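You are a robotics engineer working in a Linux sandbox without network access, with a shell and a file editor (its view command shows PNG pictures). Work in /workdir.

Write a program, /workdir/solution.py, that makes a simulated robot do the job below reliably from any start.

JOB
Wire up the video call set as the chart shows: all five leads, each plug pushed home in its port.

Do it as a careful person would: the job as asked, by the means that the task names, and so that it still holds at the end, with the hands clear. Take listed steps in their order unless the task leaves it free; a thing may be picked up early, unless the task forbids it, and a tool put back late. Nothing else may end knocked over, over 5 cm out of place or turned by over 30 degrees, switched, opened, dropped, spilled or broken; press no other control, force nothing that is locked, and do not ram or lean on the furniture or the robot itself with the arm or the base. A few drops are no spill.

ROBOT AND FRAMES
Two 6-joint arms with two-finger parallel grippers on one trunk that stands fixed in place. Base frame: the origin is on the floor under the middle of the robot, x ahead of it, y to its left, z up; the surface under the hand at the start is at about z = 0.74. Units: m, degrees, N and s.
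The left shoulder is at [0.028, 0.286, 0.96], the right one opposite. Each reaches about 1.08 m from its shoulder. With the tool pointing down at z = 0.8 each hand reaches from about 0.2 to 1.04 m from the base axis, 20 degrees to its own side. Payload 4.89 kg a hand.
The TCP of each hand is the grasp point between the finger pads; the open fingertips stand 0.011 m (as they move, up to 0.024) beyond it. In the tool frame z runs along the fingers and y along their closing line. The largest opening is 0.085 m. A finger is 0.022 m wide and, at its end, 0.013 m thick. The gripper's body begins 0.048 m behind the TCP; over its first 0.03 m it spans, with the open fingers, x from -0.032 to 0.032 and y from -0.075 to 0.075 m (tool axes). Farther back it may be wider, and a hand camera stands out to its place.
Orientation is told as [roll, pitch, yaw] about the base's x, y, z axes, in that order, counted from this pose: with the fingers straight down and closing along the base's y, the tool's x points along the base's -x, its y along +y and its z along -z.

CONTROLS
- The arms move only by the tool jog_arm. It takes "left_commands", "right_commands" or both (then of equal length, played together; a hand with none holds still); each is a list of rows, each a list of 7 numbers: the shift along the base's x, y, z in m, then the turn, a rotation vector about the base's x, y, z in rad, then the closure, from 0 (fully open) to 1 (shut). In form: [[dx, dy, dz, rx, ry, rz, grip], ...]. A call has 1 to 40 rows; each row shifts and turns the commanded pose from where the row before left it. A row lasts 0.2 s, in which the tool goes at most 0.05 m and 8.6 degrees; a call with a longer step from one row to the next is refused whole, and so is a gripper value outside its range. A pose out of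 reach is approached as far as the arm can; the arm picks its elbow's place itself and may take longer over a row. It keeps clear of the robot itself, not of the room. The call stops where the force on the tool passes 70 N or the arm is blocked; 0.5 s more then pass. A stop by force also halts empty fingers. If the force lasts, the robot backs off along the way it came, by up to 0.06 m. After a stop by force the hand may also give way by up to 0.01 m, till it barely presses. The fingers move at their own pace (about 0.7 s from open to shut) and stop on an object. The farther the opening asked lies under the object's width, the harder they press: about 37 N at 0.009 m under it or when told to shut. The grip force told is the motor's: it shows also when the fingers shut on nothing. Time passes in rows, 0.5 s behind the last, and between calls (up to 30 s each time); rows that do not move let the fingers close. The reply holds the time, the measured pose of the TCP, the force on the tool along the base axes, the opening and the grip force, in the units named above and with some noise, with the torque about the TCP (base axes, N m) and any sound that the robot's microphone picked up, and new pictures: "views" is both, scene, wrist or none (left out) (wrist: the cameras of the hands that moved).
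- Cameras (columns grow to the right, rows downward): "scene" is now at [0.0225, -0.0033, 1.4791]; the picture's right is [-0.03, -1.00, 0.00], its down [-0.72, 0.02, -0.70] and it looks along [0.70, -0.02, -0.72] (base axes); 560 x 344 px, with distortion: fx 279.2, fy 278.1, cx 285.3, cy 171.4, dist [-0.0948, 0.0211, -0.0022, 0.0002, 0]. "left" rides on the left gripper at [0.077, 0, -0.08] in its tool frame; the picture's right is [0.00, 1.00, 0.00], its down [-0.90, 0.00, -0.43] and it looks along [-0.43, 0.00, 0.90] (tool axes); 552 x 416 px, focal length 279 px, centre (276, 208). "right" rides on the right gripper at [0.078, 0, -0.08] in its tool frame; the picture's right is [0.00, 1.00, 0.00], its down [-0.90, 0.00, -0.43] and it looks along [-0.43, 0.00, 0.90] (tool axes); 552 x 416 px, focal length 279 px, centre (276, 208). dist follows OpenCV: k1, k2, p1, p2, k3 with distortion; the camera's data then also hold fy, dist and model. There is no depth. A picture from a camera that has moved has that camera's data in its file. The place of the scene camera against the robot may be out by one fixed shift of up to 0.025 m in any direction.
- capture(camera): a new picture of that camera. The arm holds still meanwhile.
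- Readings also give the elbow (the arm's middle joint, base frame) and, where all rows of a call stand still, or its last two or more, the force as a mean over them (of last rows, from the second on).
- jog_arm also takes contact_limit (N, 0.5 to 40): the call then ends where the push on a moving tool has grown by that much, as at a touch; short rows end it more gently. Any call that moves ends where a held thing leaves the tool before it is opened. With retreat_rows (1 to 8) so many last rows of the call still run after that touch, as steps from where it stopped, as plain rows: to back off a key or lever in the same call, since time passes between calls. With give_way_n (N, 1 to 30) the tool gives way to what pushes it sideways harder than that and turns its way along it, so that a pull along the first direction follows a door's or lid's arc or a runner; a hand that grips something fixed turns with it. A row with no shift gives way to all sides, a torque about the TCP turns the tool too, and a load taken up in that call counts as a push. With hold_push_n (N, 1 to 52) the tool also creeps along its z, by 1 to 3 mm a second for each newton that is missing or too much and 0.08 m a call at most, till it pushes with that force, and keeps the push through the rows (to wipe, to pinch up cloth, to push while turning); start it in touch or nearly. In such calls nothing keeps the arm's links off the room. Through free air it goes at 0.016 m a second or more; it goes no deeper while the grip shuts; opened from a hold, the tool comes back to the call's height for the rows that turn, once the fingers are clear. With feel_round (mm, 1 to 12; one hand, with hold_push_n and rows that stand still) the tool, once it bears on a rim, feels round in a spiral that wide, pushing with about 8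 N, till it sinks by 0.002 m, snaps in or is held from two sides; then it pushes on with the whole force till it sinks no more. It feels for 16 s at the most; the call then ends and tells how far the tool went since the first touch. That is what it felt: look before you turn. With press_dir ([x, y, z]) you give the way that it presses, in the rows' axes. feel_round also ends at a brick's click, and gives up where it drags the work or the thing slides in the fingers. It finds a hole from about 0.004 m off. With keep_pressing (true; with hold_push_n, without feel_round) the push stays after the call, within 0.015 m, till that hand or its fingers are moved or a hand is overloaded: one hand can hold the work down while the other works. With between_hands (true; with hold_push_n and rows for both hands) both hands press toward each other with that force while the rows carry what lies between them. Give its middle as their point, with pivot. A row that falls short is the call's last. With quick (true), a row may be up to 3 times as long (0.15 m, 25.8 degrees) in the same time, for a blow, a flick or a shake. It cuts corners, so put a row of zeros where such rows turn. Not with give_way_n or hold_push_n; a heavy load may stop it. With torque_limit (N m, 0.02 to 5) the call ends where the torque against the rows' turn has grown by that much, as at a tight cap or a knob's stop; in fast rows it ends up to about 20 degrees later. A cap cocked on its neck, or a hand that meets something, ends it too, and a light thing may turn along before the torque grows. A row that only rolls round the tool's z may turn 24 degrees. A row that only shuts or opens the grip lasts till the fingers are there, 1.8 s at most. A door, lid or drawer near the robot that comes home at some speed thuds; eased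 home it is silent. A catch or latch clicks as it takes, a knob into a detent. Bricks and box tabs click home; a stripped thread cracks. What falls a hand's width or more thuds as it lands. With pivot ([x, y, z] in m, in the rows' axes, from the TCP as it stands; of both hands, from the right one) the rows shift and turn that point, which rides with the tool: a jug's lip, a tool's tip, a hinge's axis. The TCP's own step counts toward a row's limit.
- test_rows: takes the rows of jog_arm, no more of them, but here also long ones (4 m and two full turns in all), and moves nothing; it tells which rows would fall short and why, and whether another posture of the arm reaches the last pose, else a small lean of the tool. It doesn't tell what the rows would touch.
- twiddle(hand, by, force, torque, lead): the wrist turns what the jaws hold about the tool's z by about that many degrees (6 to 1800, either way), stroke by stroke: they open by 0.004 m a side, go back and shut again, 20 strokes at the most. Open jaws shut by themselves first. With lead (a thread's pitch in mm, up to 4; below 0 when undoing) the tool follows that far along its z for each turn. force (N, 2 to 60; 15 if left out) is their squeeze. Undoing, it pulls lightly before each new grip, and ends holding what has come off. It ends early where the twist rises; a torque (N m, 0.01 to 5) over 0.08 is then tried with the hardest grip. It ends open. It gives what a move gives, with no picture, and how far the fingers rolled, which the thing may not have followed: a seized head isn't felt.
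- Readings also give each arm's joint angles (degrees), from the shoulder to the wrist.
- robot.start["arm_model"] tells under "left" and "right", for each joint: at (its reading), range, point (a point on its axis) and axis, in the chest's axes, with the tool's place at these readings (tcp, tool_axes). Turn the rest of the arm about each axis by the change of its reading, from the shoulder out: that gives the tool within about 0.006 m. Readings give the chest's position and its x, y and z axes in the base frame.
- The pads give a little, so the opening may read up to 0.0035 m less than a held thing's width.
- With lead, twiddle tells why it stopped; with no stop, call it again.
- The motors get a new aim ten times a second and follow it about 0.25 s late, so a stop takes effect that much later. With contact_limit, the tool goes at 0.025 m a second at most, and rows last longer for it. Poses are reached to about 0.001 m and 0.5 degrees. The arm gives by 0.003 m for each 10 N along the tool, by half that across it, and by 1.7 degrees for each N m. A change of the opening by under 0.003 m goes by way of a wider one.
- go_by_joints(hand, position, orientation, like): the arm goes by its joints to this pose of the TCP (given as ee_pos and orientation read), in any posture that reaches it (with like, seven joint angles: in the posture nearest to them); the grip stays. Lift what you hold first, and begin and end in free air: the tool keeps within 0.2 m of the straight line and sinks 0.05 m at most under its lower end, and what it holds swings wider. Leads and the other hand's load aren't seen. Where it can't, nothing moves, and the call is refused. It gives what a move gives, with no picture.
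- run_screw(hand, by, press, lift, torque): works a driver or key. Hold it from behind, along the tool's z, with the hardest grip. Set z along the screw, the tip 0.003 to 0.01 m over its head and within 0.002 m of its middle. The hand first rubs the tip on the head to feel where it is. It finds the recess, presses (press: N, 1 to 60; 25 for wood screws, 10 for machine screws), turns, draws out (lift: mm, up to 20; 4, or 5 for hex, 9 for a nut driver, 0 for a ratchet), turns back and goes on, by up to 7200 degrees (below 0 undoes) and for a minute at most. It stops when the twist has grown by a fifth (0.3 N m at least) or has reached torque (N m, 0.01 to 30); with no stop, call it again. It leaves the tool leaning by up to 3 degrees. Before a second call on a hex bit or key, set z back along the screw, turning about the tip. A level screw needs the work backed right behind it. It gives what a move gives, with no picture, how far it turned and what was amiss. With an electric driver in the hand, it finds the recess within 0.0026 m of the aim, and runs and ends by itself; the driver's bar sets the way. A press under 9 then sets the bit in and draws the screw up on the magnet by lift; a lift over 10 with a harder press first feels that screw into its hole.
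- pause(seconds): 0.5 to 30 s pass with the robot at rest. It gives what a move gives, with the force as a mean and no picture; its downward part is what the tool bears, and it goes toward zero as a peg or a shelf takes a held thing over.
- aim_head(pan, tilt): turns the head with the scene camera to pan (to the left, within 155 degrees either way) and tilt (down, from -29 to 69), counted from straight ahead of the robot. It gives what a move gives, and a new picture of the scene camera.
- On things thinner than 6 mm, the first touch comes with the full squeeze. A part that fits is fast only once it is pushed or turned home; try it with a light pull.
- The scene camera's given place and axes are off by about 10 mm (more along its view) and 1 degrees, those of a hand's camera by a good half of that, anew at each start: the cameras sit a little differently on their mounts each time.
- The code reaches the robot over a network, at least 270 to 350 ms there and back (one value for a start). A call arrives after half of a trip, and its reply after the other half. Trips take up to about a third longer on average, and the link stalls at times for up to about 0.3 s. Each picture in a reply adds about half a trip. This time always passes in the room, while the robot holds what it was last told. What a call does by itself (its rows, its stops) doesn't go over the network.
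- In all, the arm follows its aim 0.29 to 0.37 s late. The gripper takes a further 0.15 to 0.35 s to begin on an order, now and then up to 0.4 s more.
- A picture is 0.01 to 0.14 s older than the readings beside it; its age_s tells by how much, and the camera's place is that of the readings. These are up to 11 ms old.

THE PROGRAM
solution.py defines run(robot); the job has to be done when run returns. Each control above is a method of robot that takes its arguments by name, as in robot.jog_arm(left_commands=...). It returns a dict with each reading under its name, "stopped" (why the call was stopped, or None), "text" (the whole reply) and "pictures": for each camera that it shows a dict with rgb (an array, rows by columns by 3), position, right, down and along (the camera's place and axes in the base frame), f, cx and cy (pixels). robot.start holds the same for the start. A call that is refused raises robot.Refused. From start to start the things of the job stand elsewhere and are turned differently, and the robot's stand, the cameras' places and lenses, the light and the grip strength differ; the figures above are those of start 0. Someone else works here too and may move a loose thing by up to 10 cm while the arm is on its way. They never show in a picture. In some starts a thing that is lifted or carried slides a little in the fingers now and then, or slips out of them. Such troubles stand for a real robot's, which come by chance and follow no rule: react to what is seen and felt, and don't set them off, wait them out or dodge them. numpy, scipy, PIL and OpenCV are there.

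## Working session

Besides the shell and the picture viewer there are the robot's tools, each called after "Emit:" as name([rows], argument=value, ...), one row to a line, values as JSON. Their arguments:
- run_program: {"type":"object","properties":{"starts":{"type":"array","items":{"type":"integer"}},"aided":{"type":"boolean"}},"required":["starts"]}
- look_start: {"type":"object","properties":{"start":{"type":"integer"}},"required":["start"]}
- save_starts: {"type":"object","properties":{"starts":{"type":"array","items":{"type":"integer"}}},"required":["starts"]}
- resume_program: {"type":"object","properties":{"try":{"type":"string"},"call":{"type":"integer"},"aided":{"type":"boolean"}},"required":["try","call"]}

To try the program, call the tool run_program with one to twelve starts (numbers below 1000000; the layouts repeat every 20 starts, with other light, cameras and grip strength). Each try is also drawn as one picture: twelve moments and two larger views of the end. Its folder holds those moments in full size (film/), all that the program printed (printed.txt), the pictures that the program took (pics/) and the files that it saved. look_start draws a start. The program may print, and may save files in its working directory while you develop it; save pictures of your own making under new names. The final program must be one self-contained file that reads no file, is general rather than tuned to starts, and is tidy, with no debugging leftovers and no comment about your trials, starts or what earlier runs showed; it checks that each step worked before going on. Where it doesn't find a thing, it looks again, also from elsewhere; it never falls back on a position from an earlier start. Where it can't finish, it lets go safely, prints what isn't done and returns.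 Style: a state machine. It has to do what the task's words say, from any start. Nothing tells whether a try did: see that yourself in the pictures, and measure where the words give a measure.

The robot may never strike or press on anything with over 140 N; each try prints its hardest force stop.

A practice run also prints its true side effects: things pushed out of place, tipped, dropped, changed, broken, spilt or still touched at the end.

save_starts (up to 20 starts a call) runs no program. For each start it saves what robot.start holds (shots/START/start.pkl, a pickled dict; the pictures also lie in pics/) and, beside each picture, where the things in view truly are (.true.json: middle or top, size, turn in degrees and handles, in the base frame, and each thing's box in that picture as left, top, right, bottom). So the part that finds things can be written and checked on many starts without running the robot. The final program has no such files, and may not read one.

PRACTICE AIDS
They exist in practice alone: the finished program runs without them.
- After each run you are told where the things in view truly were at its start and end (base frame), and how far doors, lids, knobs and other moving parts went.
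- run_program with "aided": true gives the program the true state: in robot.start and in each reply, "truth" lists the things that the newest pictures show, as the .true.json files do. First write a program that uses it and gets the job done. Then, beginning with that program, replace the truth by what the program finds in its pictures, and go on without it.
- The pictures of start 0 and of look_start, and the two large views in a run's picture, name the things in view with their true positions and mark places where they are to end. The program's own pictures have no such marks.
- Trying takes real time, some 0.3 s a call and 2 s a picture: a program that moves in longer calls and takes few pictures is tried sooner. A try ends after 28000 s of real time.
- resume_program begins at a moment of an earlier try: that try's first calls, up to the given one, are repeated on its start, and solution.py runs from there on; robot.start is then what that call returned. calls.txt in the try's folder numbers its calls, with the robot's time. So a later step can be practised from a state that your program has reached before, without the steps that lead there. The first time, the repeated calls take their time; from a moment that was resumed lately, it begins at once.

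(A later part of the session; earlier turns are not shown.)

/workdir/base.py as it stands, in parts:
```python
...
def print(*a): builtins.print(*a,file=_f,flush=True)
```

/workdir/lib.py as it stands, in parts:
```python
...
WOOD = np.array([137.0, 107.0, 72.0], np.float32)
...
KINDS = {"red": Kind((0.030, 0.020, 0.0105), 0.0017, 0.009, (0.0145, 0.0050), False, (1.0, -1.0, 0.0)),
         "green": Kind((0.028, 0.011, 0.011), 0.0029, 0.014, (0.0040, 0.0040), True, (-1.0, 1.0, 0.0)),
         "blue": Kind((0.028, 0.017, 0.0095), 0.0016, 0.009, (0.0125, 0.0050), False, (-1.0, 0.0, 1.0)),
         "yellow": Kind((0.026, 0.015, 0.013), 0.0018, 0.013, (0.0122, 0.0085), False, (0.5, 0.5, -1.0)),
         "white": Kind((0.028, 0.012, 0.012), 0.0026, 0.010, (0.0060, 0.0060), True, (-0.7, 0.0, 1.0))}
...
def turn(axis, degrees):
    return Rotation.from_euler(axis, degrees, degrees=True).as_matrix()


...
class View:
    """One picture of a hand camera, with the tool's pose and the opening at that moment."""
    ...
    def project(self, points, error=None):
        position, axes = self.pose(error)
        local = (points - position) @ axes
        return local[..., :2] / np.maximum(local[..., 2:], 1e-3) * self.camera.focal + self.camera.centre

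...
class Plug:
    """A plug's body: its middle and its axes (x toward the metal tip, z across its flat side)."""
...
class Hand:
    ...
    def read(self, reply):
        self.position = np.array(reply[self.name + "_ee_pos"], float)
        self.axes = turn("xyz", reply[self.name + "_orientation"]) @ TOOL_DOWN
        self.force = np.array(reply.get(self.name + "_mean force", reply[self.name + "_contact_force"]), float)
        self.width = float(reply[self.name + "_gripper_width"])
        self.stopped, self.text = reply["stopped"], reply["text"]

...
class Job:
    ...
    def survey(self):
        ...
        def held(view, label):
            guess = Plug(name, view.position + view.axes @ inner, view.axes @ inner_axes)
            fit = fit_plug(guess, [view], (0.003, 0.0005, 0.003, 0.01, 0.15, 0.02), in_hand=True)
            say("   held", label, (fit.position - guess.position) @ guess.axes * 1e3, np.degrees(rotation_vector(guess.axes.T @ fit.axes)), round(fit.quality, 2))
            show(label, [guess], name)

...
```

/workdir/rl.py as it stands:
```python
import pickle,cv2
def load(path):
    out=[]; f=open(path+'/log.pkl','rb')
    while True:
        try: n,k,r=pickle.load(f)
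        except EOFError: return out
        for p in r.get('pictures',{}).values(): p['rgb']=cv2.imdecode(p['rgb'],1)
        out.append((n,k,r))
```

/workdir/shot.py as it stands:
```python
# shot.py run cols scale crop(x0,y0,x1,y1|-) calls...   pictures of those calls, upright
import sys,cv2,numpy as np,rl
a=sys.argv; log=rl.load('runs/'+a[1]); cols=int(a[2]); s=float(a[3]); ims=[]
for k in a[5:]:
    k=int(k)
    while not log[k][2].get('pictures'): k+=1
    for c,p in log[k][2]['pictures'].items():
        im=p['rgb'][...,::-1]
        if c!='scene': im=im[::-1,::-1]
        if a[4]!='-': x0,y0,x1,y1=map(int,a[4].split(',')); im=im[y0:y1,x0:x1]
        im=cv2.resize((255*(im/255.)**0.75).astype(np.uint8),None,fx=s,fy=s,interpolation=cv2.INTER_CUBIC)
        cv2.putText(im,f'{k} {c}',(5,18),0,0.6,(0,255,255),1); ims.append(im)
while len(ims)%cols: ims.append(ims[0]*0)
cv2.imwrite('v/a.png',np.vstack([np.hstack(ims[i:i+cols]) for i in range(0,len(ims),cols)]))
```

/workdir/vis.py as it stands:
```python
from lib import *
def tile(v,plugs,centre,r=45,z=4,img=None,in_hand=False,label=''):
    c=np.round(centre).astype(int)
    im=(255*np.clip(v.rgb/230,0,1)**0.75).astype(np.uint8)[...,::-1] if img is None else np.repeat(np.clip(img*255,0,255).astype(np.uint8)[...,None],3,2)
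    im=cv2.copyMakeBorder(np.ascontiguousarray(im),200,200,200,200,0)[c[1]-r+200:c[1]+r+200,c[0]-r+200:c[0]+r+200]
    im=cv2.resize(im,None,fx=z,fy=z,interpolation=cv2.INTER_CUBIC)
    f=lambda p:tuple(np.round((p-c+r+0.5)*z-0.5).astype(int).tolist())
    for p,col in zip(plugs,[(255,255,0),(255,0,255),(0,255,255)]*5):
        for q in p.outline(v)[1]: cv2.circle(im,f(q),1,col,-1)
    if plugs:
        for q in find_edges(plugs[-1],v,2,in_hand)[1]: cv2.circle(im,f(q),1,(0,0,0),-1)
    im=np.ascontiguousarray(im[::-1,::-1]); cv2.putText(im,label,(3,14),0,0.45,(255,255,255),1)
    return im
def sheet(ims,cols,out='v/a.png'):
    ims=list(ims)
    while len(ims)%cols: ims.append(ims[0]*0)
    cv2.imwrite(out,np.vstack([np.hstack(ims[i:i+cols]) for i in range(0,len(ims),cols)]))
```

```bash
cd /workdir; cat > sum0.py <<'E'
import re,sys,glob
for d in sorted(glob.glob(f'runs/{sys.argv[1]}_*')):
    t=open(d+'/dbg.txt').read(); print(d,t.split('\n')[2][:70])
    for b in t.split('== ')[1:]:
        g=lambda pat:(re.search(pat,b) or [0,'-'])[1]
        sq=lambda s:re.sub(r' +',' ',s)
        print(' ',b.split('\n')[0][:3],g(r'(#\d+) close'),sq(g(r'close \d+ \[.*?\] (y\S+)')),sq(g(r'close.*?\(true \[.*?\] (.*?)\)')),'|',g(r'shut F.*?(w\S+ g\d+)'),g(r'carry F.*?(w\S+)'),'|',sq(g(r'\d near.*?true (.*?)\)')),'|',g(r'push (\S+)'),'feel' if 'feel' in b else '','SNAP' if 'snap' in b else 'xxxx','left' if 'left the' in b else '')
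E
python3 sum0.py 013
```

```text
runs/013_start1 row 7.977714538574219 [813.96  31.21 740.73  -0.16] 74 [0.32 0.45] 16 
  blu #27 y13 y0 t90 h9 | w17.4 g37 w17.4 | [ 1. 0.6 -0.9] y-0 t89 h10 | 0.5  SNAP 
  blu #48 y13 y-0 t90 h9 | w17.1 g36 w17.0 | [ 2.1 0.3 -1.9] y0 t90 h9 | 1.0  SNAP 
  red #69 y-12 y0 t90 h11 | w19.8 g37 w19.8 | [-1. 0.8 -0.5] y0 t90 h11 | 1.1  SNAP 
  red #90 y11 y1 t90 h11 | w20.9 g36 w20.8 | [ 1.5 -1. -4.7] y-4 t90 h16 | -9.1 feel xxxx 
  gre #113 y30 y-1 t90 h11 | w0.0 g26 - | - | -  xxxx left
  gre #125 y27 y-1 t90 h11 | w0.0 g29 - | - | -  xxxx left
  gre #137 y26 y1 t90 h11 | w0.2 g28 - | - | -  xxxx 
  yel #151 y22 y0 t90 h13 | w14.9 g36 w14.9 | [-0.9 0.3 -1.7] y0 t90 h13 | 4.3  SNAP 
  yel #172 y80 y-1 t87 h16 | w14.7 g36 w15.4 | [-1.3 0.5 -0.7] y0 t88 h15 | -10.4 feel SNAP 
  whi #197 y31 y0 t90 h12 | w11.8 g37 w11.8 | [ 1.6 0.1 -0.2] y0 t90 h12 | 1.4  SNAP 
  whi #218 y30 y-1 t90 h12 | w11.8 g37 w11.8 | [ 1.4 -0.3 -1. ] y-0 t90 h12 | 0.8  SNAP 
runs/013_start2 row 7.912263870239258 [664.49  32.11 739.54   0.01] 72 [0.61 0.24] 15 
  blu #27 y20 y0 t90 h9 | w16.6 g26 w17.2 | [ 0. -0.5 0.7] y0 t90 h10 | 1.7  SNAP 
  blu #48 y14 y-0 t90 h9 | w17.3 g26 w17.3 | [ 0.7 -0.4 0.5] y-0 t90 h10 | 0.7  SNAP 
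  red #69 y1 y3 t90 h11 | w21.2 g26 w20.8 | [ 4.8 1.8 -4.2] y4 t87 h18 | -12.6 feel xxxx 
  red #92 y70 y0 t90 h11 | w20.0 g26 w20.0 | [-1.6 -0.3 0.1] y0 t90 h11 | 2.7  SNAP 
  gre #113 y80 y-147 t87 h15 | w33.0 g8 - | - | -  xxxx 
  gre #125 y81 y-148 t87 h15 | w33.2 g8 - | - | -  xxxx 
  gre #137 y81 y-148 t87 h15 | w33.3 g8 - | - | -  xxxx 
  yel #151 y-27 y-0 t90 h13 | w15.1 g26 w15.0 | [-1.8 -0.2 0.5] y-0 t90 h13 | 1.7  SNAP 
  yel #172 y-27 y-0 t90 h13 | w15.1 g25 w15.1 | [-1.1 0.1 1. ] y0 t90 h14 | 1.5  SNAP 
  whi #193 y-2 y0 t90 h12 | w12.2 g26 w12.2 | [0.3 0.5 1. ] y-0 t90 h12 | -0.6  SNAP 
  whi #214 y36 y0 t90 h12 | w12.0 g26 w12.0 | [1.1 0.5 0.8] y0 t90 h12 | -0.8  SNAP 
runs/013_start3 row 7.975013732910156 [813.81  82.3  740.3   -0.14] 75 [0.67 0.49] 16 
  blu #27 y31 y0 t90 h9 | w17.2 g26 w17.2 | [ 2.4 0.5 -1.3] y0 t90 h10 | 0.9  SNAP 
  blu #48 y-1 y-0 t90 h9 | w16.9 g26 w16.9 | [ 2.9 0. -1.7] y-1 t90 h10 | -0.6  SNAP 
  red #69 y17 y-0 t90 h11 | w20.1 g26 w20.1 | [-1. -0.9 -1.7] y-0 t90 h11 | 1.7  SNAP 
  red #90 y39 y-0 t90 h11 | w19.9 g26 w19.9 | [-0.7 -0.2 0.5] y-0 t90 h11 | 0.6  SNAP 
  gre #111 y-7 y0 t90 h11 | w11.2 g26 w10.9 | [-0.8 -0.8 -0.1] y0 t90 h11 | -0.3  SNAP 
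  gre #132 y-27 y0 t90 h11 | w11.4 g26 w10.5 | [ 1.6 0.1 -0.1] y0 t90 h11 | -0.6  SNAP 
  yel #155 y18 y-0 t90 h13 | w15.0 g26 w15.0 | [-0.4 -1. -0.6] y0 t91 h14 | 2.3  SNAP 
  yel #176 y3 y0 t90 h13 | w15.2 g26 w15.2 | [ -5.3 0.6 -15.3] y-3 t42 h45 | 4.2  xxxx 
  whi #197 y17 y1 t90 h12 | w11.8 g26 w11.8 | [ 1.7 -0.4 0.1] y0 t90 h12 | 1.1  SNAP 
  whi #218 y37 y1 t90 h12 | w12.0 g26 w12.0 | [ 0.5 -0.6 -1.6] y0 t90 h13 | 1.7  SNAP 
runs/013_start4 row 7.941502094268799 [763.77 -18.02 739.62   0.1 ] 78 [0.58 0.57] 16 
  blu #27 y-5 y-0 t90 h10 | w17.5 g23 w17.5 | [2.2 0.2 0.3] y-0 t90 h9 | -0.1  SNAP 
  blu #48 y-4 y1 t90 h9 | w16.6 g23 w16.6 | [-0.4 -0.1 -0.2] y-0 t90 h10 | 2.3  SNAP 
  red #69 y-6 y-0 t90 h11 | w20.2 g23 w20.2 | [1.1 0.2 0.6] y-0 t90 h12 | 2.4  SNAP 
  red #90 y7 y-0 t90 h11 | w20.2 g22 w20.2 | [ 1. -0.2 0.6] y1 t90 h11 | 0.3  SNAP 
  gre #111 y2 y-1 t90 h11 | w11.3 g23 w11.3 | [ 1. -0.2 1.7] y1 t90 h11 | -0.0  SNAP 
  gre #132 y-2 y-0 t90 h11 | w12.2 g23 - | - | -  xxxx 
  gre #144 y4 y-0 t90 h11 | w10.9 g22 w10.9 | [ 2.4 0.3 -1.8] y0 t90 h12 | -14.7 feel SNAP 
  yel #169 y29 y-0 t90 h13 | w15.0 g22 w14.7 | [-0.9 0.2 0.3] y0 t89 h14 | 3.2  SNAP 
  yel #190 y30 y-0 t90 h13 | w15.1 g22 w15.1 | [ 3.9 -0.6 -0.3] y-0 t91 h14 | -2.5  SNAP 
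  whi #211 y12 y-0 t90 h12 | w12.3 g23 - | - | -  xxxx 
  whi #223 y22 y-1 t90 h12 | w12.1 g22 w12.1 | [1.9 0.8 0.5] y0 t90 h12 | 0.0  SNAP 
  whi #244 y36 y-0 t90 h12 | w12.1 g23 w12.1 | [ 1. -0.4 -0.5] y1 t90 h12 | 0.5  SNAP 
runs/013_start5 row 7.9781599044799805 [864.88  31.52 739.85   0.05] 68 [0.37 0.42] 16
  blu #27 y1 y-0 t90 h9 | w16.7 g42 w16.7 | [-1.4 -0.2 0.6] y0 t90 h10 | 1.2  SNAP 
  blu #48 y1 y-0 t90 h9 | w17.1 g43 w17.1 | [-0.4 0.7 -0.1] y1 t90 h9 | 0.6  SNAP 
  red #69 y30 y0 t90 h11 | w20.2 g42 w20.2 | [-0.6 -0.1 1.2] y-0 t90 h11 | 0.7  SNAP 
  red #90 y59 y0 t90 h11 | w20.2 g43 w20.2 | [-0.8 0.2 0.1] y1 t90 h11 | 0.9  SNAP 
  gre #111 y12 y-0 t90 h11 | w10.8 g43 w10.8 | [-0.9 -0.4 0.6] y-0 t91 h11 | 0.7  SNAP 
  gre #132 y8 y0 t90 h11 | w11.1 g43 w10.7 | [ 1.2 -0. -0.7] y-0 t90 h11 | -1.4  SNAP 
  yel #155 y-7 y0 t90 h13 | w15.2 g43 w15.2 | [-2.6 0.2 -0.8] y0 t90 h14 | 1.2  SNAP 
  yel #176 y-50 y-0 t90 h13 | w15.1 g42 - | - | -  xxxx 
  yel #190 y-70 y1 t90 h13 | w15.4 g43 w14.8 | [2.5 0.1 0.5] y0 t90 h13 | -1.7  SNAP 
  whi #211 y34 y1 t90 h12 | w12.5 g43 w11.9 | [-0.4 0.8 -5.3] y2 t76 h24 | -6.7 feel xxxx 
  whi #234 y38 y-0 t90 h12 | w11.9 g43 w11.9 | [0.8 0.8 0.9] y-0 t90 h12 | -1.2  SNAP 
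runs/013_start6 row 7.929947376251221 [ 765.11 -117.2   739.75    0.42] 70 [0.45 0.55]
  blu #27 y-30 y-1 t90 h9 | w16.8 g32 w17.3 | [-0.6 -0.2 0. ] y-1 t90 h9 | 0.9  SNAP 
  blu #48 y-23 y0 t90 h9 | w17.5 g31 w16.8 | [-0.4 -0.8 -0.1] y1 t90 h9 | -0.5  SNAP 
  red #69 y-20 y-1 t90 h11 | w20.3 g32 w19.9 | [ 0.7 -0.4 -0.1] y1 t90 h12 | 2.1  SNAP 
  red #90 y5 y-0 t90 h11 | w19.9 g32 w19.9 | [1.5 0. 0.2] y0 t90 h11 | -0.7  SNAP 
  gre #117 y-33 y-1 t90 h11 | w11.2 g32 w11.2 | [2.8 0.2 1.3] y1 t93 h14 | 1.1  SNAP 
  gre #138 y-33 y-0 t90 h11 | w11.1 g32 w11.0 | [-0.8 -0.3 0.3] y-0 t92 h13 | -1.0  xxxx 
  yel #161 y-3 y-0 t90 h13 | w15.2 g32 w15.1 | [-3.4 -0.2 0.5] y1 t92 h15 | 2.6  SNAP 
  yel #182 y-27 y-0 t90 h13 | w14.9 g32 w14.7 | [-5.2 -0.9 0.4] y-1 t90 h14 | 2.0  SNAP 
  whi #203 y-1 y0 t90 h12 | w12.0 g32 w12.0 | [-0.6 -0.3 0.1] y0 t91 h13 | -1.0  SNAP 
  whi #224 y7 y-1 t90 h12 | w12.2 g32 w12.2 | [-2. -0.6 0.9] y0 t88 h13 | -2.6  SNAP 
```

```bash
cd /workdir && b(){ awk -v a=$2 -v b=$3 '{if(match($0,/#[0-9]+/)){n=substr($0,RSTART+1,RLENGTH-1)+0}} n>=a&&n<=b && /^  #/' runs/013_start$1/dbg.txt | grep -v -E "found|close" | sed 's/  */ /g; s/q0.00//; s/the force on the tool changed.*//' | cut -c1-130; echo; }; b 1 90 118; b 3 176 190; b 4 132 139;  b 4 211 218; b 5 176 185; b 5 211 228;  b 6 138 152; grep -n "70" runs/013_start6/printed.txt | head; python3 - <<'E'
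import rl
for i,(n,k,r) in enumerate(rl.load('runs/013_start6')):
    if r.get('stopped') and 'as much as' not in r['stopped']: print(i,r['stopped'][:200],r['left_ee_pos'],r['left_orientation'],r['left_contact_force'])
E
```

```text
 #92 down F [0.9 1.9 0.8] w30.2 g1
 #93 shut F [-1.1 2.3 3.5] w20.9 g36
 #94 shut [759.2 258.7 746.4] y11 p0 r0  (true [ 1.1 -0.9 -0.4] y-0 t90 h11) 
 #95 lift F [-0.1 -0.1 0.1] w20.8 g37
 #96 lift [759.3 258.9 795.7] y12 p-0 r0  (true [ 1.7 -2.2 -5.7] y-4 t91 h17) 
 #97 carry F [ 0.7 0.1 -1. ] w20.8 g37
 #99 near [770. 130. 771.7] y-0 p-0 r0  (true [ 1.5 -1. -4.7] y-4 t90 h16) 
 #102 push -9.1 F [-2.7 -1.1 -0.6] w20.6 g37 stopped in row 7 (left hand): 
 #104 feel [-8.19 0.72 -5.27] F [-7.8 0.4 1.1] w20.7 g37 the left tool went since the first touch: [0.0013, 0.0015, -0.0054]
 #105 home [790.9 132.9 765.4] y-0 p-0 r3  (true [ 0.6 0.1 -7.4] y1 t81 h21) 
 #115 down F [0.3 0.6 1.8] w21.2 g0 stopped in row 5 (left hand): 
 #116 shut F [ 0.1 -0.1 1.8] w0.0 g26
 #117 shut [782.6 145.3 746.1] y30 p-0 r0  (true [ 0.5 1.6 -0.1] y-4 t92 h14) 
 #118 lift F [ 0.5 -0.2 0.6] w0.0 g28 stopped in row 3 (left hand): the held thing left the tool; the commanded pose is now the me

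 #178 down F [-1.2 -0.7 -0.9] w25.1 g0
 #179 shut F [ 0.1 -0.1 0. ] w15.2 g26
 #180 shut [ 766.8 -153.6 746.8] y3 p0 r-0  (true [ 1.6 -0.5 0.2] y0 t90 h13) 
 #181 lift F [-0.4 1.3 -2.3] w15.2 g26
 #182 lift [ 766.7 -154.5 796.2] y3 p0 r0  (true [ -5.2 -0.3 -14.2] y-4 t41 h47) 
 #183 carry F [ 0.5 -0.2 -0.6] w15.2 g26 heard: pop
 #185 near [766.8 -18.7 774.3] y-1 p0 r0  (true [ -5.3 0.6 -15.3] y-3 t42 h45) 
 #188 push 4.2 F [-16.5 -2.4 12.1] w15.2 g26
 #189 home [806.4 -18.6 772. ] y-0 p-1 r-0  (true [ -9.9 -0.4 -11.9] y-3 t38 h47) 

 #134 down F [ 1.4 -1.6 2.7] w21.4 g1
 #135 shut F [ 0. -1.4 5.5] w12.2 g23
 #136 shut [684.6 55.6 747.8] y-1 p0 r-0  (true [ 3.3 2.5 -0.8] y3 t90 h14) 
 #137 lift F [ 0.7 -1.5 0.6] w3.1 g23
 #138 lift [683.7 56.4 795.4] y-1 p-0 r-0  (true [ 11.2 4.9 -50.4] y5 t90 h11) 

 #213 down F [0.5 0. 0. ] w22.6 g0
 #214 shut F [ 0.1 -0.2 0.7] w12.3 g23
 #215 shut [ 721.4 -211.6 745.6] y12 p0 r0  (true [ 0.5 -0.5 0.4] y-0 t90 h12) 
 #216 lift F [ 0.5 -0.3 0.1] w0.0 g17
 #217 lift [ 721.6 -210.3 796.1] y12 p-0 r0  (true [ 11.1 16.3 -50.1] y9 t90 h12) 

 #178 down F [0. 0.1 0. ] w25.0 g0
 #179 shut F [-0.2 -0.1 1.2] w15.1 g42
 #180 shut [ 663.4 -248.5 746.2] y-50 p0 r-0  (true [-0.7 0.1 0.8] y-0 t90 h13) 
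 #181 lift F [-0.5 -0.1 -0.5] w0.0 g31
 #182 lift [ 663.1 -247.9 796.6] y-50 p0 r0  (true [ 1.2 -34. -50.6] y-19 t90 h13) 

 #213 down F [-2.2 0.5 1.2] w22.5 g0 stopped in row 5 (right hand): 
 #214 shut F [-3.7 0.6 3.6] w12.5 g43
 #215 shut [818.9 -84.4 747.3] y34 p0 r0  (true [ 0.6 -1.1 -0.3] y-3 t89 h14) 
 #216 lift F [-1. -0.5 0.1] w11.9 g43
 #217 lift [820.2 -85.1 797.1] y34 p0 r0  (true [-0.7 -0.6 -5.1] y2 t76 h25) 
 #218 carry F [ 0.2 0.4 -0.4] w11.9 g43
 #220 near [ 820.4 -268.8 769.3] y-0 p0 r0  (true [-0.4 0.8 -5.3] y2 t76 h24) 
 #223 push -6.7 F [-0.2 0.2 0.3] w11.9 g43 stopped in row 9 (right hand): 
 #225 feel [7.15 3.23 4.7 ] F [-8.7 -0.2 1.2] w11.9 g43 the right tool went since the first touch: [0.0147, 0.0024, 0.0046] stoppe
 #226 home [ 854.1 -266.1 773.6] y0 p-9 r-0  (true [-7.1 -0.9 -8.6] y3 t38 h45) 

 #140 down F [ 0.1 0. -0.3] w21.1 g0 stops so far: 1, the hardest at 70 N
 #141 shut F [-0.1 -0.2 0. ] w11.1 g32 stops so far: 1, the hardest at 70 N
 #142 shut [604. 2.4 744.9] y-33 p0 r0  (true [ 0.4 -0.1 1.1] y1 t90 h11) 
 #143 lift F [-0.4 0.3 0. ] w11.1 g32 stops so far: 1, the hardest at 70 N
 #144 lift [603.5 2.6 795.4] y-33 p0 r0  (true [ 1. -0. 0.6] y1 t90 h11) 
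 #145 carry F [-0.2 -0.3 0.1] w11.0 g32 stops so far: 1, the hardest at 70 N
 #147 near [715.8 42.3 769.7] y0 p0 r-0  (true [-0.8 -0.3 0.3] y-0 t92 h13) 
 #150 push -1.0 F [-0.8 0. -0.9] w11.0 g32 stops so far: 1, the hardest at 70 N stopped in row 14 (left hand): 
 #151 home [748.6 43.2 768.6] y0 p-1 r-0  (true [-0.6 -1.2 1.5] y-0 t91 h13) 

120 stopped in row 1 (left hand): the force on the tool passed its limit at 70 N (the readings are from after the stop); the commanded pose is now the measured one [0.6305, 0.0574, 0.7697] [0.2, -15.2, -33.3] [-1.7, 0.8, 2.2]
```

```bash
cd /workdir && sed -i 's/^a=sys.argv; log=rl.load(.runs\/.+a\[1\]); /a=sys.argv; logs={}; /; s/^    k=int(k)/    run=a[1]\n    if ":" in k: run=a[1]+"_start"+k.split(":")[0]; k=k.split(":")[1]\n    if run not in logs: logs[run]=rl.load("runs\/"+run)\n    log=logs[run]; k=int(k)/; s/f.{k} {c}./f"{run[4:]} {k} {c[0]}"/' shot.py && python3 shot.py 013 5 1.25 150,40,400,260 1:90 1:94 1:99 1:113 1:117 2:69 2:73 2:78 2:113 2:117 3:176 3:180 3:182 3:185 3:197 5:211 5:215 5:217 6:117 6:121; python3 - <<'E'
import rl,numpy as np
L=rl.load('runs/013_start6')
for i in range(118,131):
    n,k,r=L[i]
    if n!='capture': print(i,np.round(np.sum(k['left_commands'],0),3),r['left_ee_pos'],r['left_contact_force'],r['left_gripper_width'],[l[:60] for l in r['text'].split('\n') if 'heard' in l])
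E
```

```text
118 [-1.000e-03  0.000e+00 -2.100e-02 -0.000e+00 -0.000e+00 -7.000e-03
  2.259e+00] [0.6291, 0.0574, 0.783] [0.2, 0.5, 0.0] 0.0209 []
119 [-0.    -0.    -0.018  0.     0.     0.     3.765] [0.6287, 0.0565, 0.7667] [-0.2, 0.2, 0.5] 0.0209 []
120 [0. 0. 0. 0. 0. 0. 4.] [0.6305, 0.0574, 0.7697] [-1.7, 0.8, 2.2] 0.0112 []
122 [0.   0.   0.05 0.   0.   0.   5.  ] [0.631, 0.057, 0.8204] [-0.6, -0.2, -0.3] 0.0112 []
124 [ 7.70e-02  1.51e-01 -1.00e-03 -0.00e+00  0.00e+00  5.90e-01  1.00e+01] [0.7071, 0.2059, 0.8196] [-0.3, 0.2, 0.7] 0.0112 []
125 [ 0.0e+00  1.0e-03 -2.5e-02 -1.0e-03 -0.0e+00  1.0e-03  4.0e+00] [0.7075, 0.2059, 0.7941] [-0.6, 0.7, -0.4] 0.0112 []
127 [ 1.6e-02  1.0e-03  0.0e+00 -0.0e+00 -0.0e+00  1.0e-03  3.0e+00] [0.7223, 0.2084, 0.7927] [-0.7, -0.7, -0.7] 0.0112 []
129 [ 0.026  0.     0.     0.     0.     0.    14.   ] [0.7426, 0.2086, 0.7932] [-1.8, -2.5, -0.3] 0.0112 ['heard: snap']
```

View /workdir/v/a.png

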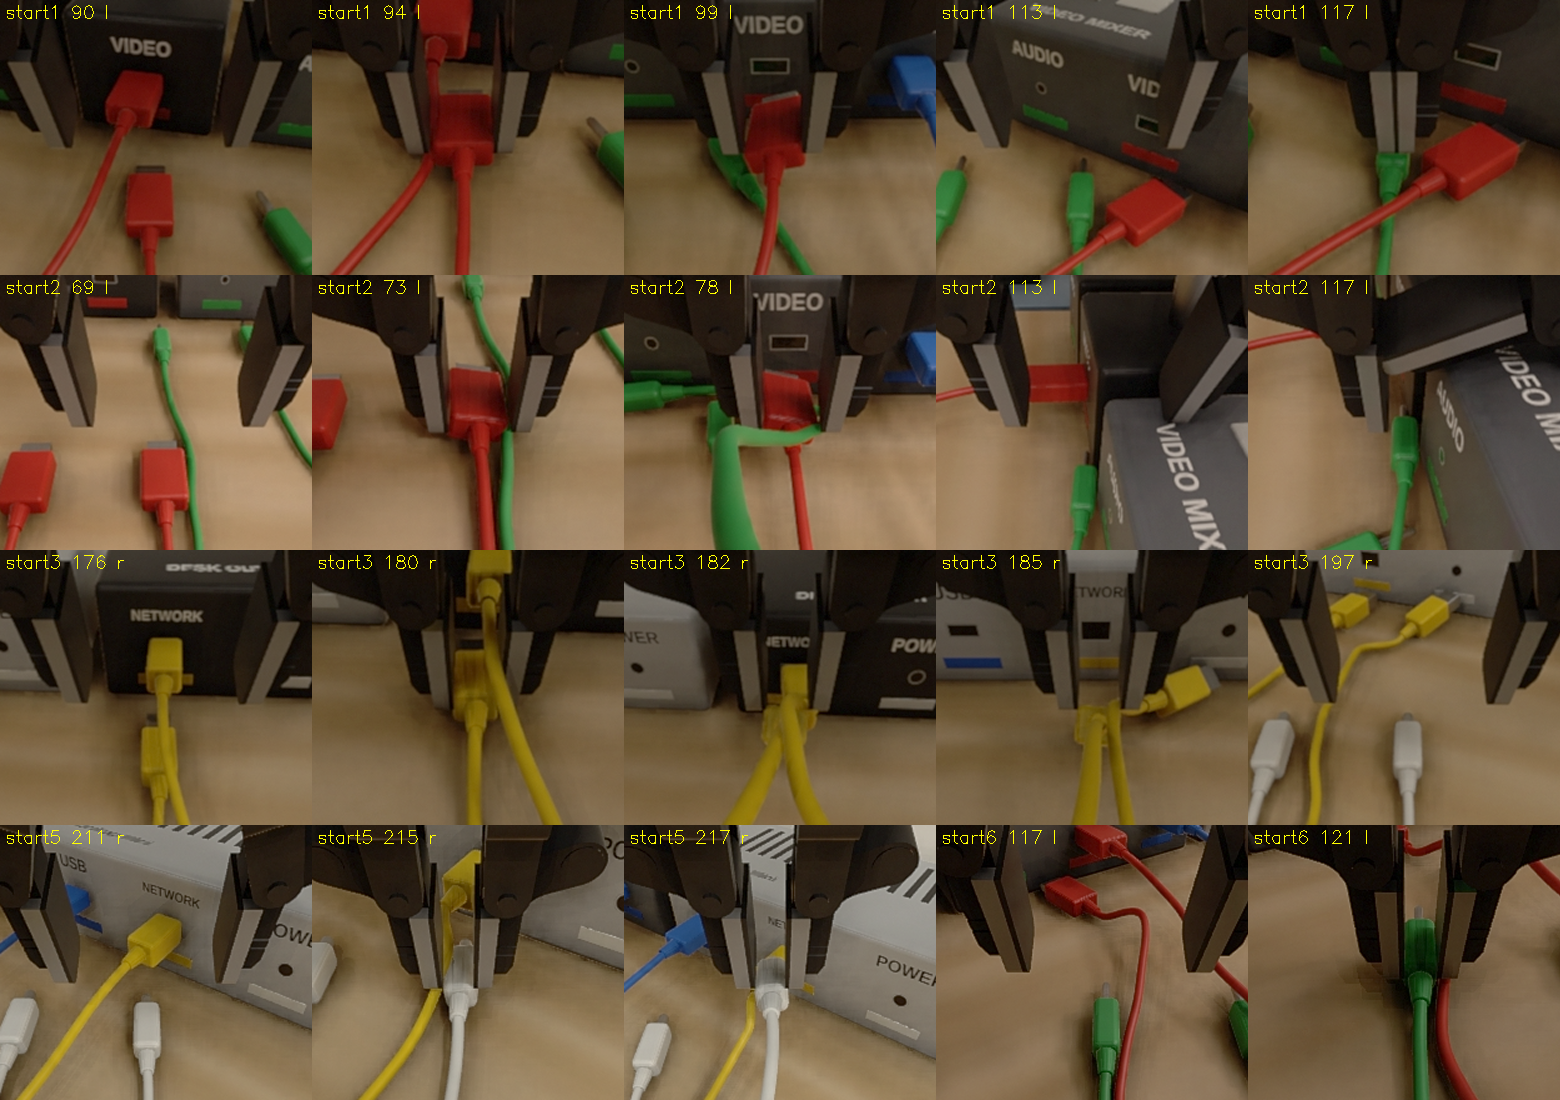

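```bash
cd /workdir && python3 - <<'E'
import rl,numpy as np
for s in range(1,7):
  L=rl.load(f'runs/013_start{s}')
  for i,(n,k,r) in enumerate(L):
    h=[l[:60] for l in r.get('text','').split('\n') if 'heard' in l and l!='heard: snap']
    if h:
        c='left' if 'left_commands' in k else 'right'
        print(s,i,h,np.round(np.sum(k[c+'_commands'],0)[:3],3),r[c+'_ee_pos'],r[c+'_contact_force'],r[c+'_gripper_width'])
E
python3 shot.py 013 5 1.25 150,40,400,260 6:90 6:94 6:96 6:99 6:103 3:45 3:48 3:52 3:57 3:61 3:152 3:155 3:164 3:168 3:173
```

```text
3 183 ['heard: pop'] [ 0.001  0.136 -0.002] [0.7607, -0.0181, 0.8159] [0.5, -0.2, -0.6] 0.0152
6 97 ['heard: pop'] [ 0.017 -0.132 -0.   ] [0.7099, -0.017, 0.8156] [0.3, 0.5, -1.0] 0.0199
```

View /workdir/v/a.png

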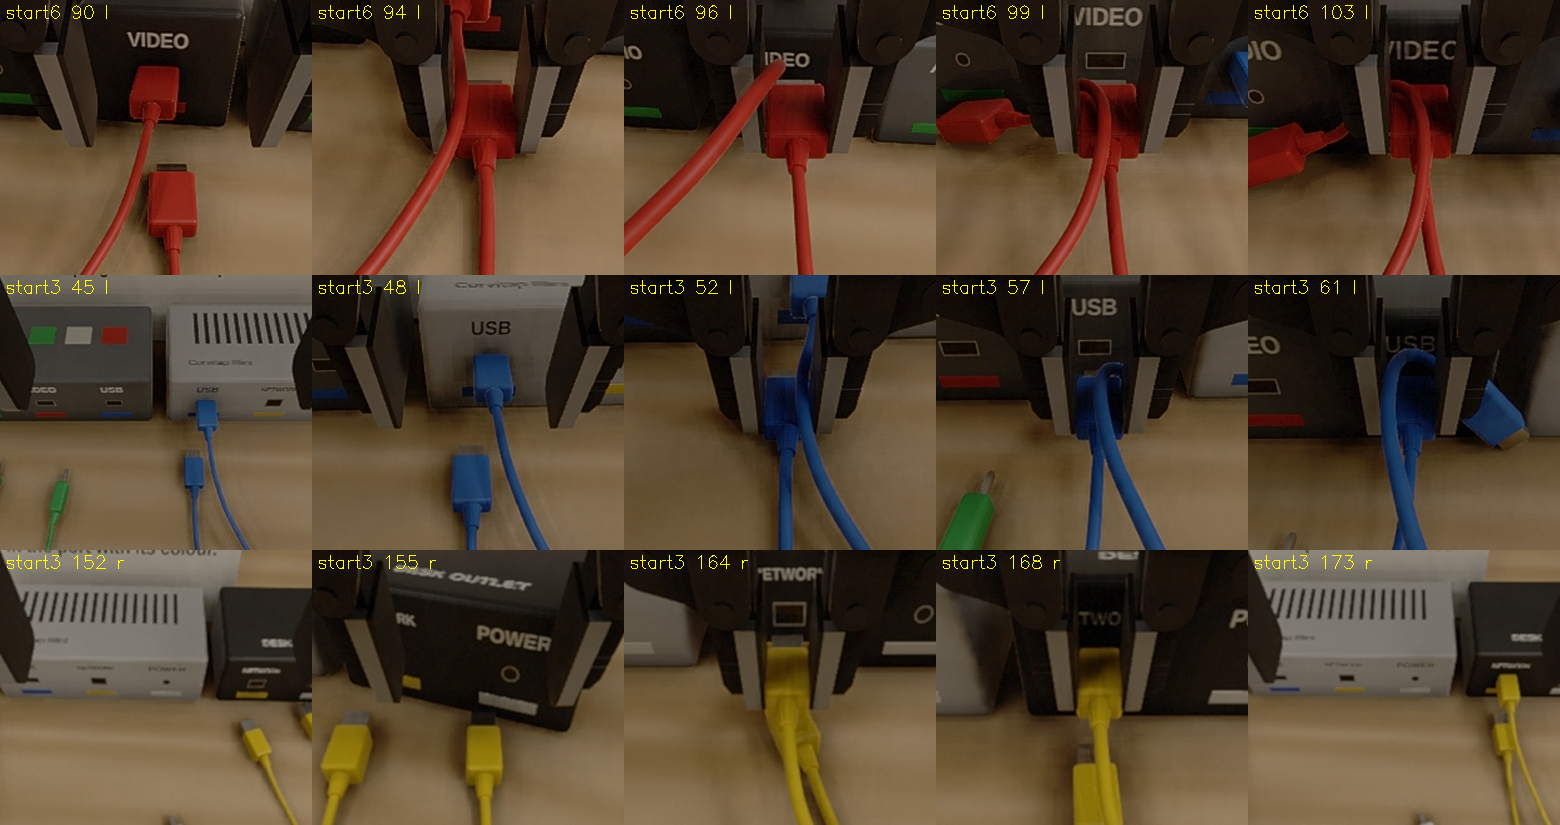

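```bash
cd /workdir && python3 - <<'E'
import re,glob,numpy as np
np.set_printoptions(precision=1,suppress=True,linewidth=200)
for d in sorted(glob.glob('runs/013_*')):
    for b in open(d+'/dbg.txt').read().split('== ')[1:]:
        o=[]
        for l in ('close \d+','shut','lift','near','home'):
            m=re.search(r'#(\d+) '+l+r' \[.*?true \[(.*?)\] y(\S+) t(\S+) h(\d+)',b)
            if m: o.append(np.r_[np.array(m[2].split(),float)[[0,2]],float(m[4])]); n=m[1]
        if len(o)==5 and abs(o[3][1])<3 and (np.ptp(np.array(o[1:4]),axis=0)>[2,2.5,2]).any()|(abs(o[3][0])>2.7): print(d[-1],b[:3],n,*o)
E
grep -h "reg" runs/013_*/dbg.txt | python3 -c "
import sys,re,numpy as np
a=np.array([[float(x) for x in re.findall(r'-?\d+\.?\d*(?:e-?\d+)?',l)] for l in sys.stdin]).reshape(-1,2,7)
a=a[(a[:,:,0]>=3).all(1)]; print(len(a),a[:,0].std(0).round(2),a[:,0].mean(0).round(2),(a[:,0]-a[:,1]).std(0).round(2))"
```

```text
3 blu 61 [ 1.3 -1.1 90. ] [ 2.3 -0.4 90. ] [ 1.8 -0.2 90. ] [ 2.9 -1.7 90. ] [ 1.3 -1.9 89. ]
3 gre 124 [ 0.9 -0.8 90. ] [ 1.4  0.1 90. ] [ 0.4  0.1 90. ] [-0.8 -0.1 90. ] [ 0.9 -1.7 89. ]
4 gre 159 [ 2.3 -0.2 90. ] [ 3.9 -0.3 91. ] [ 2.8 -2.9 90. ] [ 2.4 -1.8 90. ] [ 2.6 -1.3 88. ]
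4 yel 203 [-0.7  1.  90. ] [ 2.6  0.8 91. ] [ 3.2 -0.1 91. ] [ 3.9 -0.3 91. ] [ 3.2 -0.6 92. ]
6 gre 130 [ 1.3 -0.4 90. ] [ 2.2  0.7 92. ] [ 0.4  0.3 93. ] [ 2.8  1.3 93. ] [ 1.4  0.3 92. ]
6 yel 174 [-4.1  2.3 90. ] [-4.   0.7 90. ] [-4.1 -0.2 92. ] [-3.4  0.5 92. ] [-5.3  0.1 91. ]
6 yel 195 [-3.  2. 90.] [-3.4  0.6 90. ] [-2.9  0.4 90. ] [-5.2  0.4 90. ] [-3.1 -0.1 90. ]
27 [1.47 1.04 0.63 1.07 0.89 0.62 0.99] [ 5.81 -0.4   0.06  0.31 -0.03 -0.09  0.08] [0.77 0.42 0.57 0.51 1.02 0.86 0.92]<stdin>:6: SyntaxWarning: invalid escape sequence '\d'
```

```bash
cd /workdir && cat >> rl.py <<'E'
class Replay:
    class Refused(Exception): pass
    def __init__(s,log): s.log=log; s.start=log[0][2]; s.i=0
    def __getattr__(s,name):
        def call(**kw):
            s.i+=1; n,k,r=s.log[s.i]; assert n==name,(s.i,n,name); return r
        return call
E
cat > t_held0.py <<'E'
import lib,rl,pickle,re,glob
from lib import *
lib.say=lambda *a:None
out=[]
for d in ['runs/012_start0']+sorted(glob.glob('runs/013_*')):
    log=rl.load(d); rob=rl.Replay(log); job=Job(rob); job.survey()
    if d.endswith('0'): print(log[0][2].keys(), [(j['range']) for j in log[0][2]['arm_model']['left'].get('joints',[])] if isinstance(log[0][2].get('arm_model',{}).get('left'),dict) else log[0][2].get('arm_model'))
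    for b in open(d+'/dbg.txt').read().split('== ')[1:]:
        name=b.split('\n')[0]; o={}
        for l in ('shut','lift','near'):
            m=re.search(r'#(\d+) '+l+r' \[(.*?)\] y(\S+).*?true \[(.*?)\] y(\S+) t(\S+) h(\d+)',b)
            if not m: continue
            k=int(m[1]); c=list(log[k][2]['pictures'])[0]; h=job.hands[c=='right']; h.read(log[k-1][2])
            v=View(h.camera,log[k][2]['pictures'][c]['rgb'],h.position,h.axes,h.width); v.rgb=v.rgb.astype(np.float16)
            R=turn('z',float(m[3])); e=np.array(m[4].split(),float)*1e-3
            if abs(h.width-KINDS[name].body[1])<0.002: out.append((d[-1],k,l,v,Plug(name,np.array(m[2].split(),float)*1e-3,R),e,float(m[6]),float(m[7])))
pickle.dump(out,open('v/held.pkl','wb')); print(len(out))
E
python3 t_held0.py
cat > t_held.py <<'E'
from vis import *
import pickle
D=pickle.load(open('v/held.pkl','rb')); ims=[]
for s,k,l,v,g,e,t,h in D:
    v.rgb=v.rgb.astype(np.float32)
    if l=='lift' and g.name in('white','yellow') and s in '0124' :
        c=v.project(g.position); ims.append(tile(v,[],c,r=45,z=2,label=f'{s} {k}'))
        ims.append(tile(v,[],c,r=45,z=2,img=(v.rgb/WOOD)@np.float32((-1,0,1) if g.name=='white' else (.5,.5,-1))+0.2))
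sheet(ims,8)
E
python3 t_held.py
```

```text
dict_keys(['stopped', 'text', 't', 'left_ee_pos', 'left_orientation', 'left_contact_force', 'left_ft_torque', 'left_gripper_width', 'left_finger_force', 'left_joint angles', 'left_elbow', 'right_ee_pos', 'right_orientation', 'right_contact_force', 'right_ft_torque', 'right_gripper_width', 'right_finger_force', 'right_joint angles', 'right_elbow', 'chest position', 'chest axes', 'head pan, tilt', 'truth', 'pictures', 'arm_model']) []
195
```

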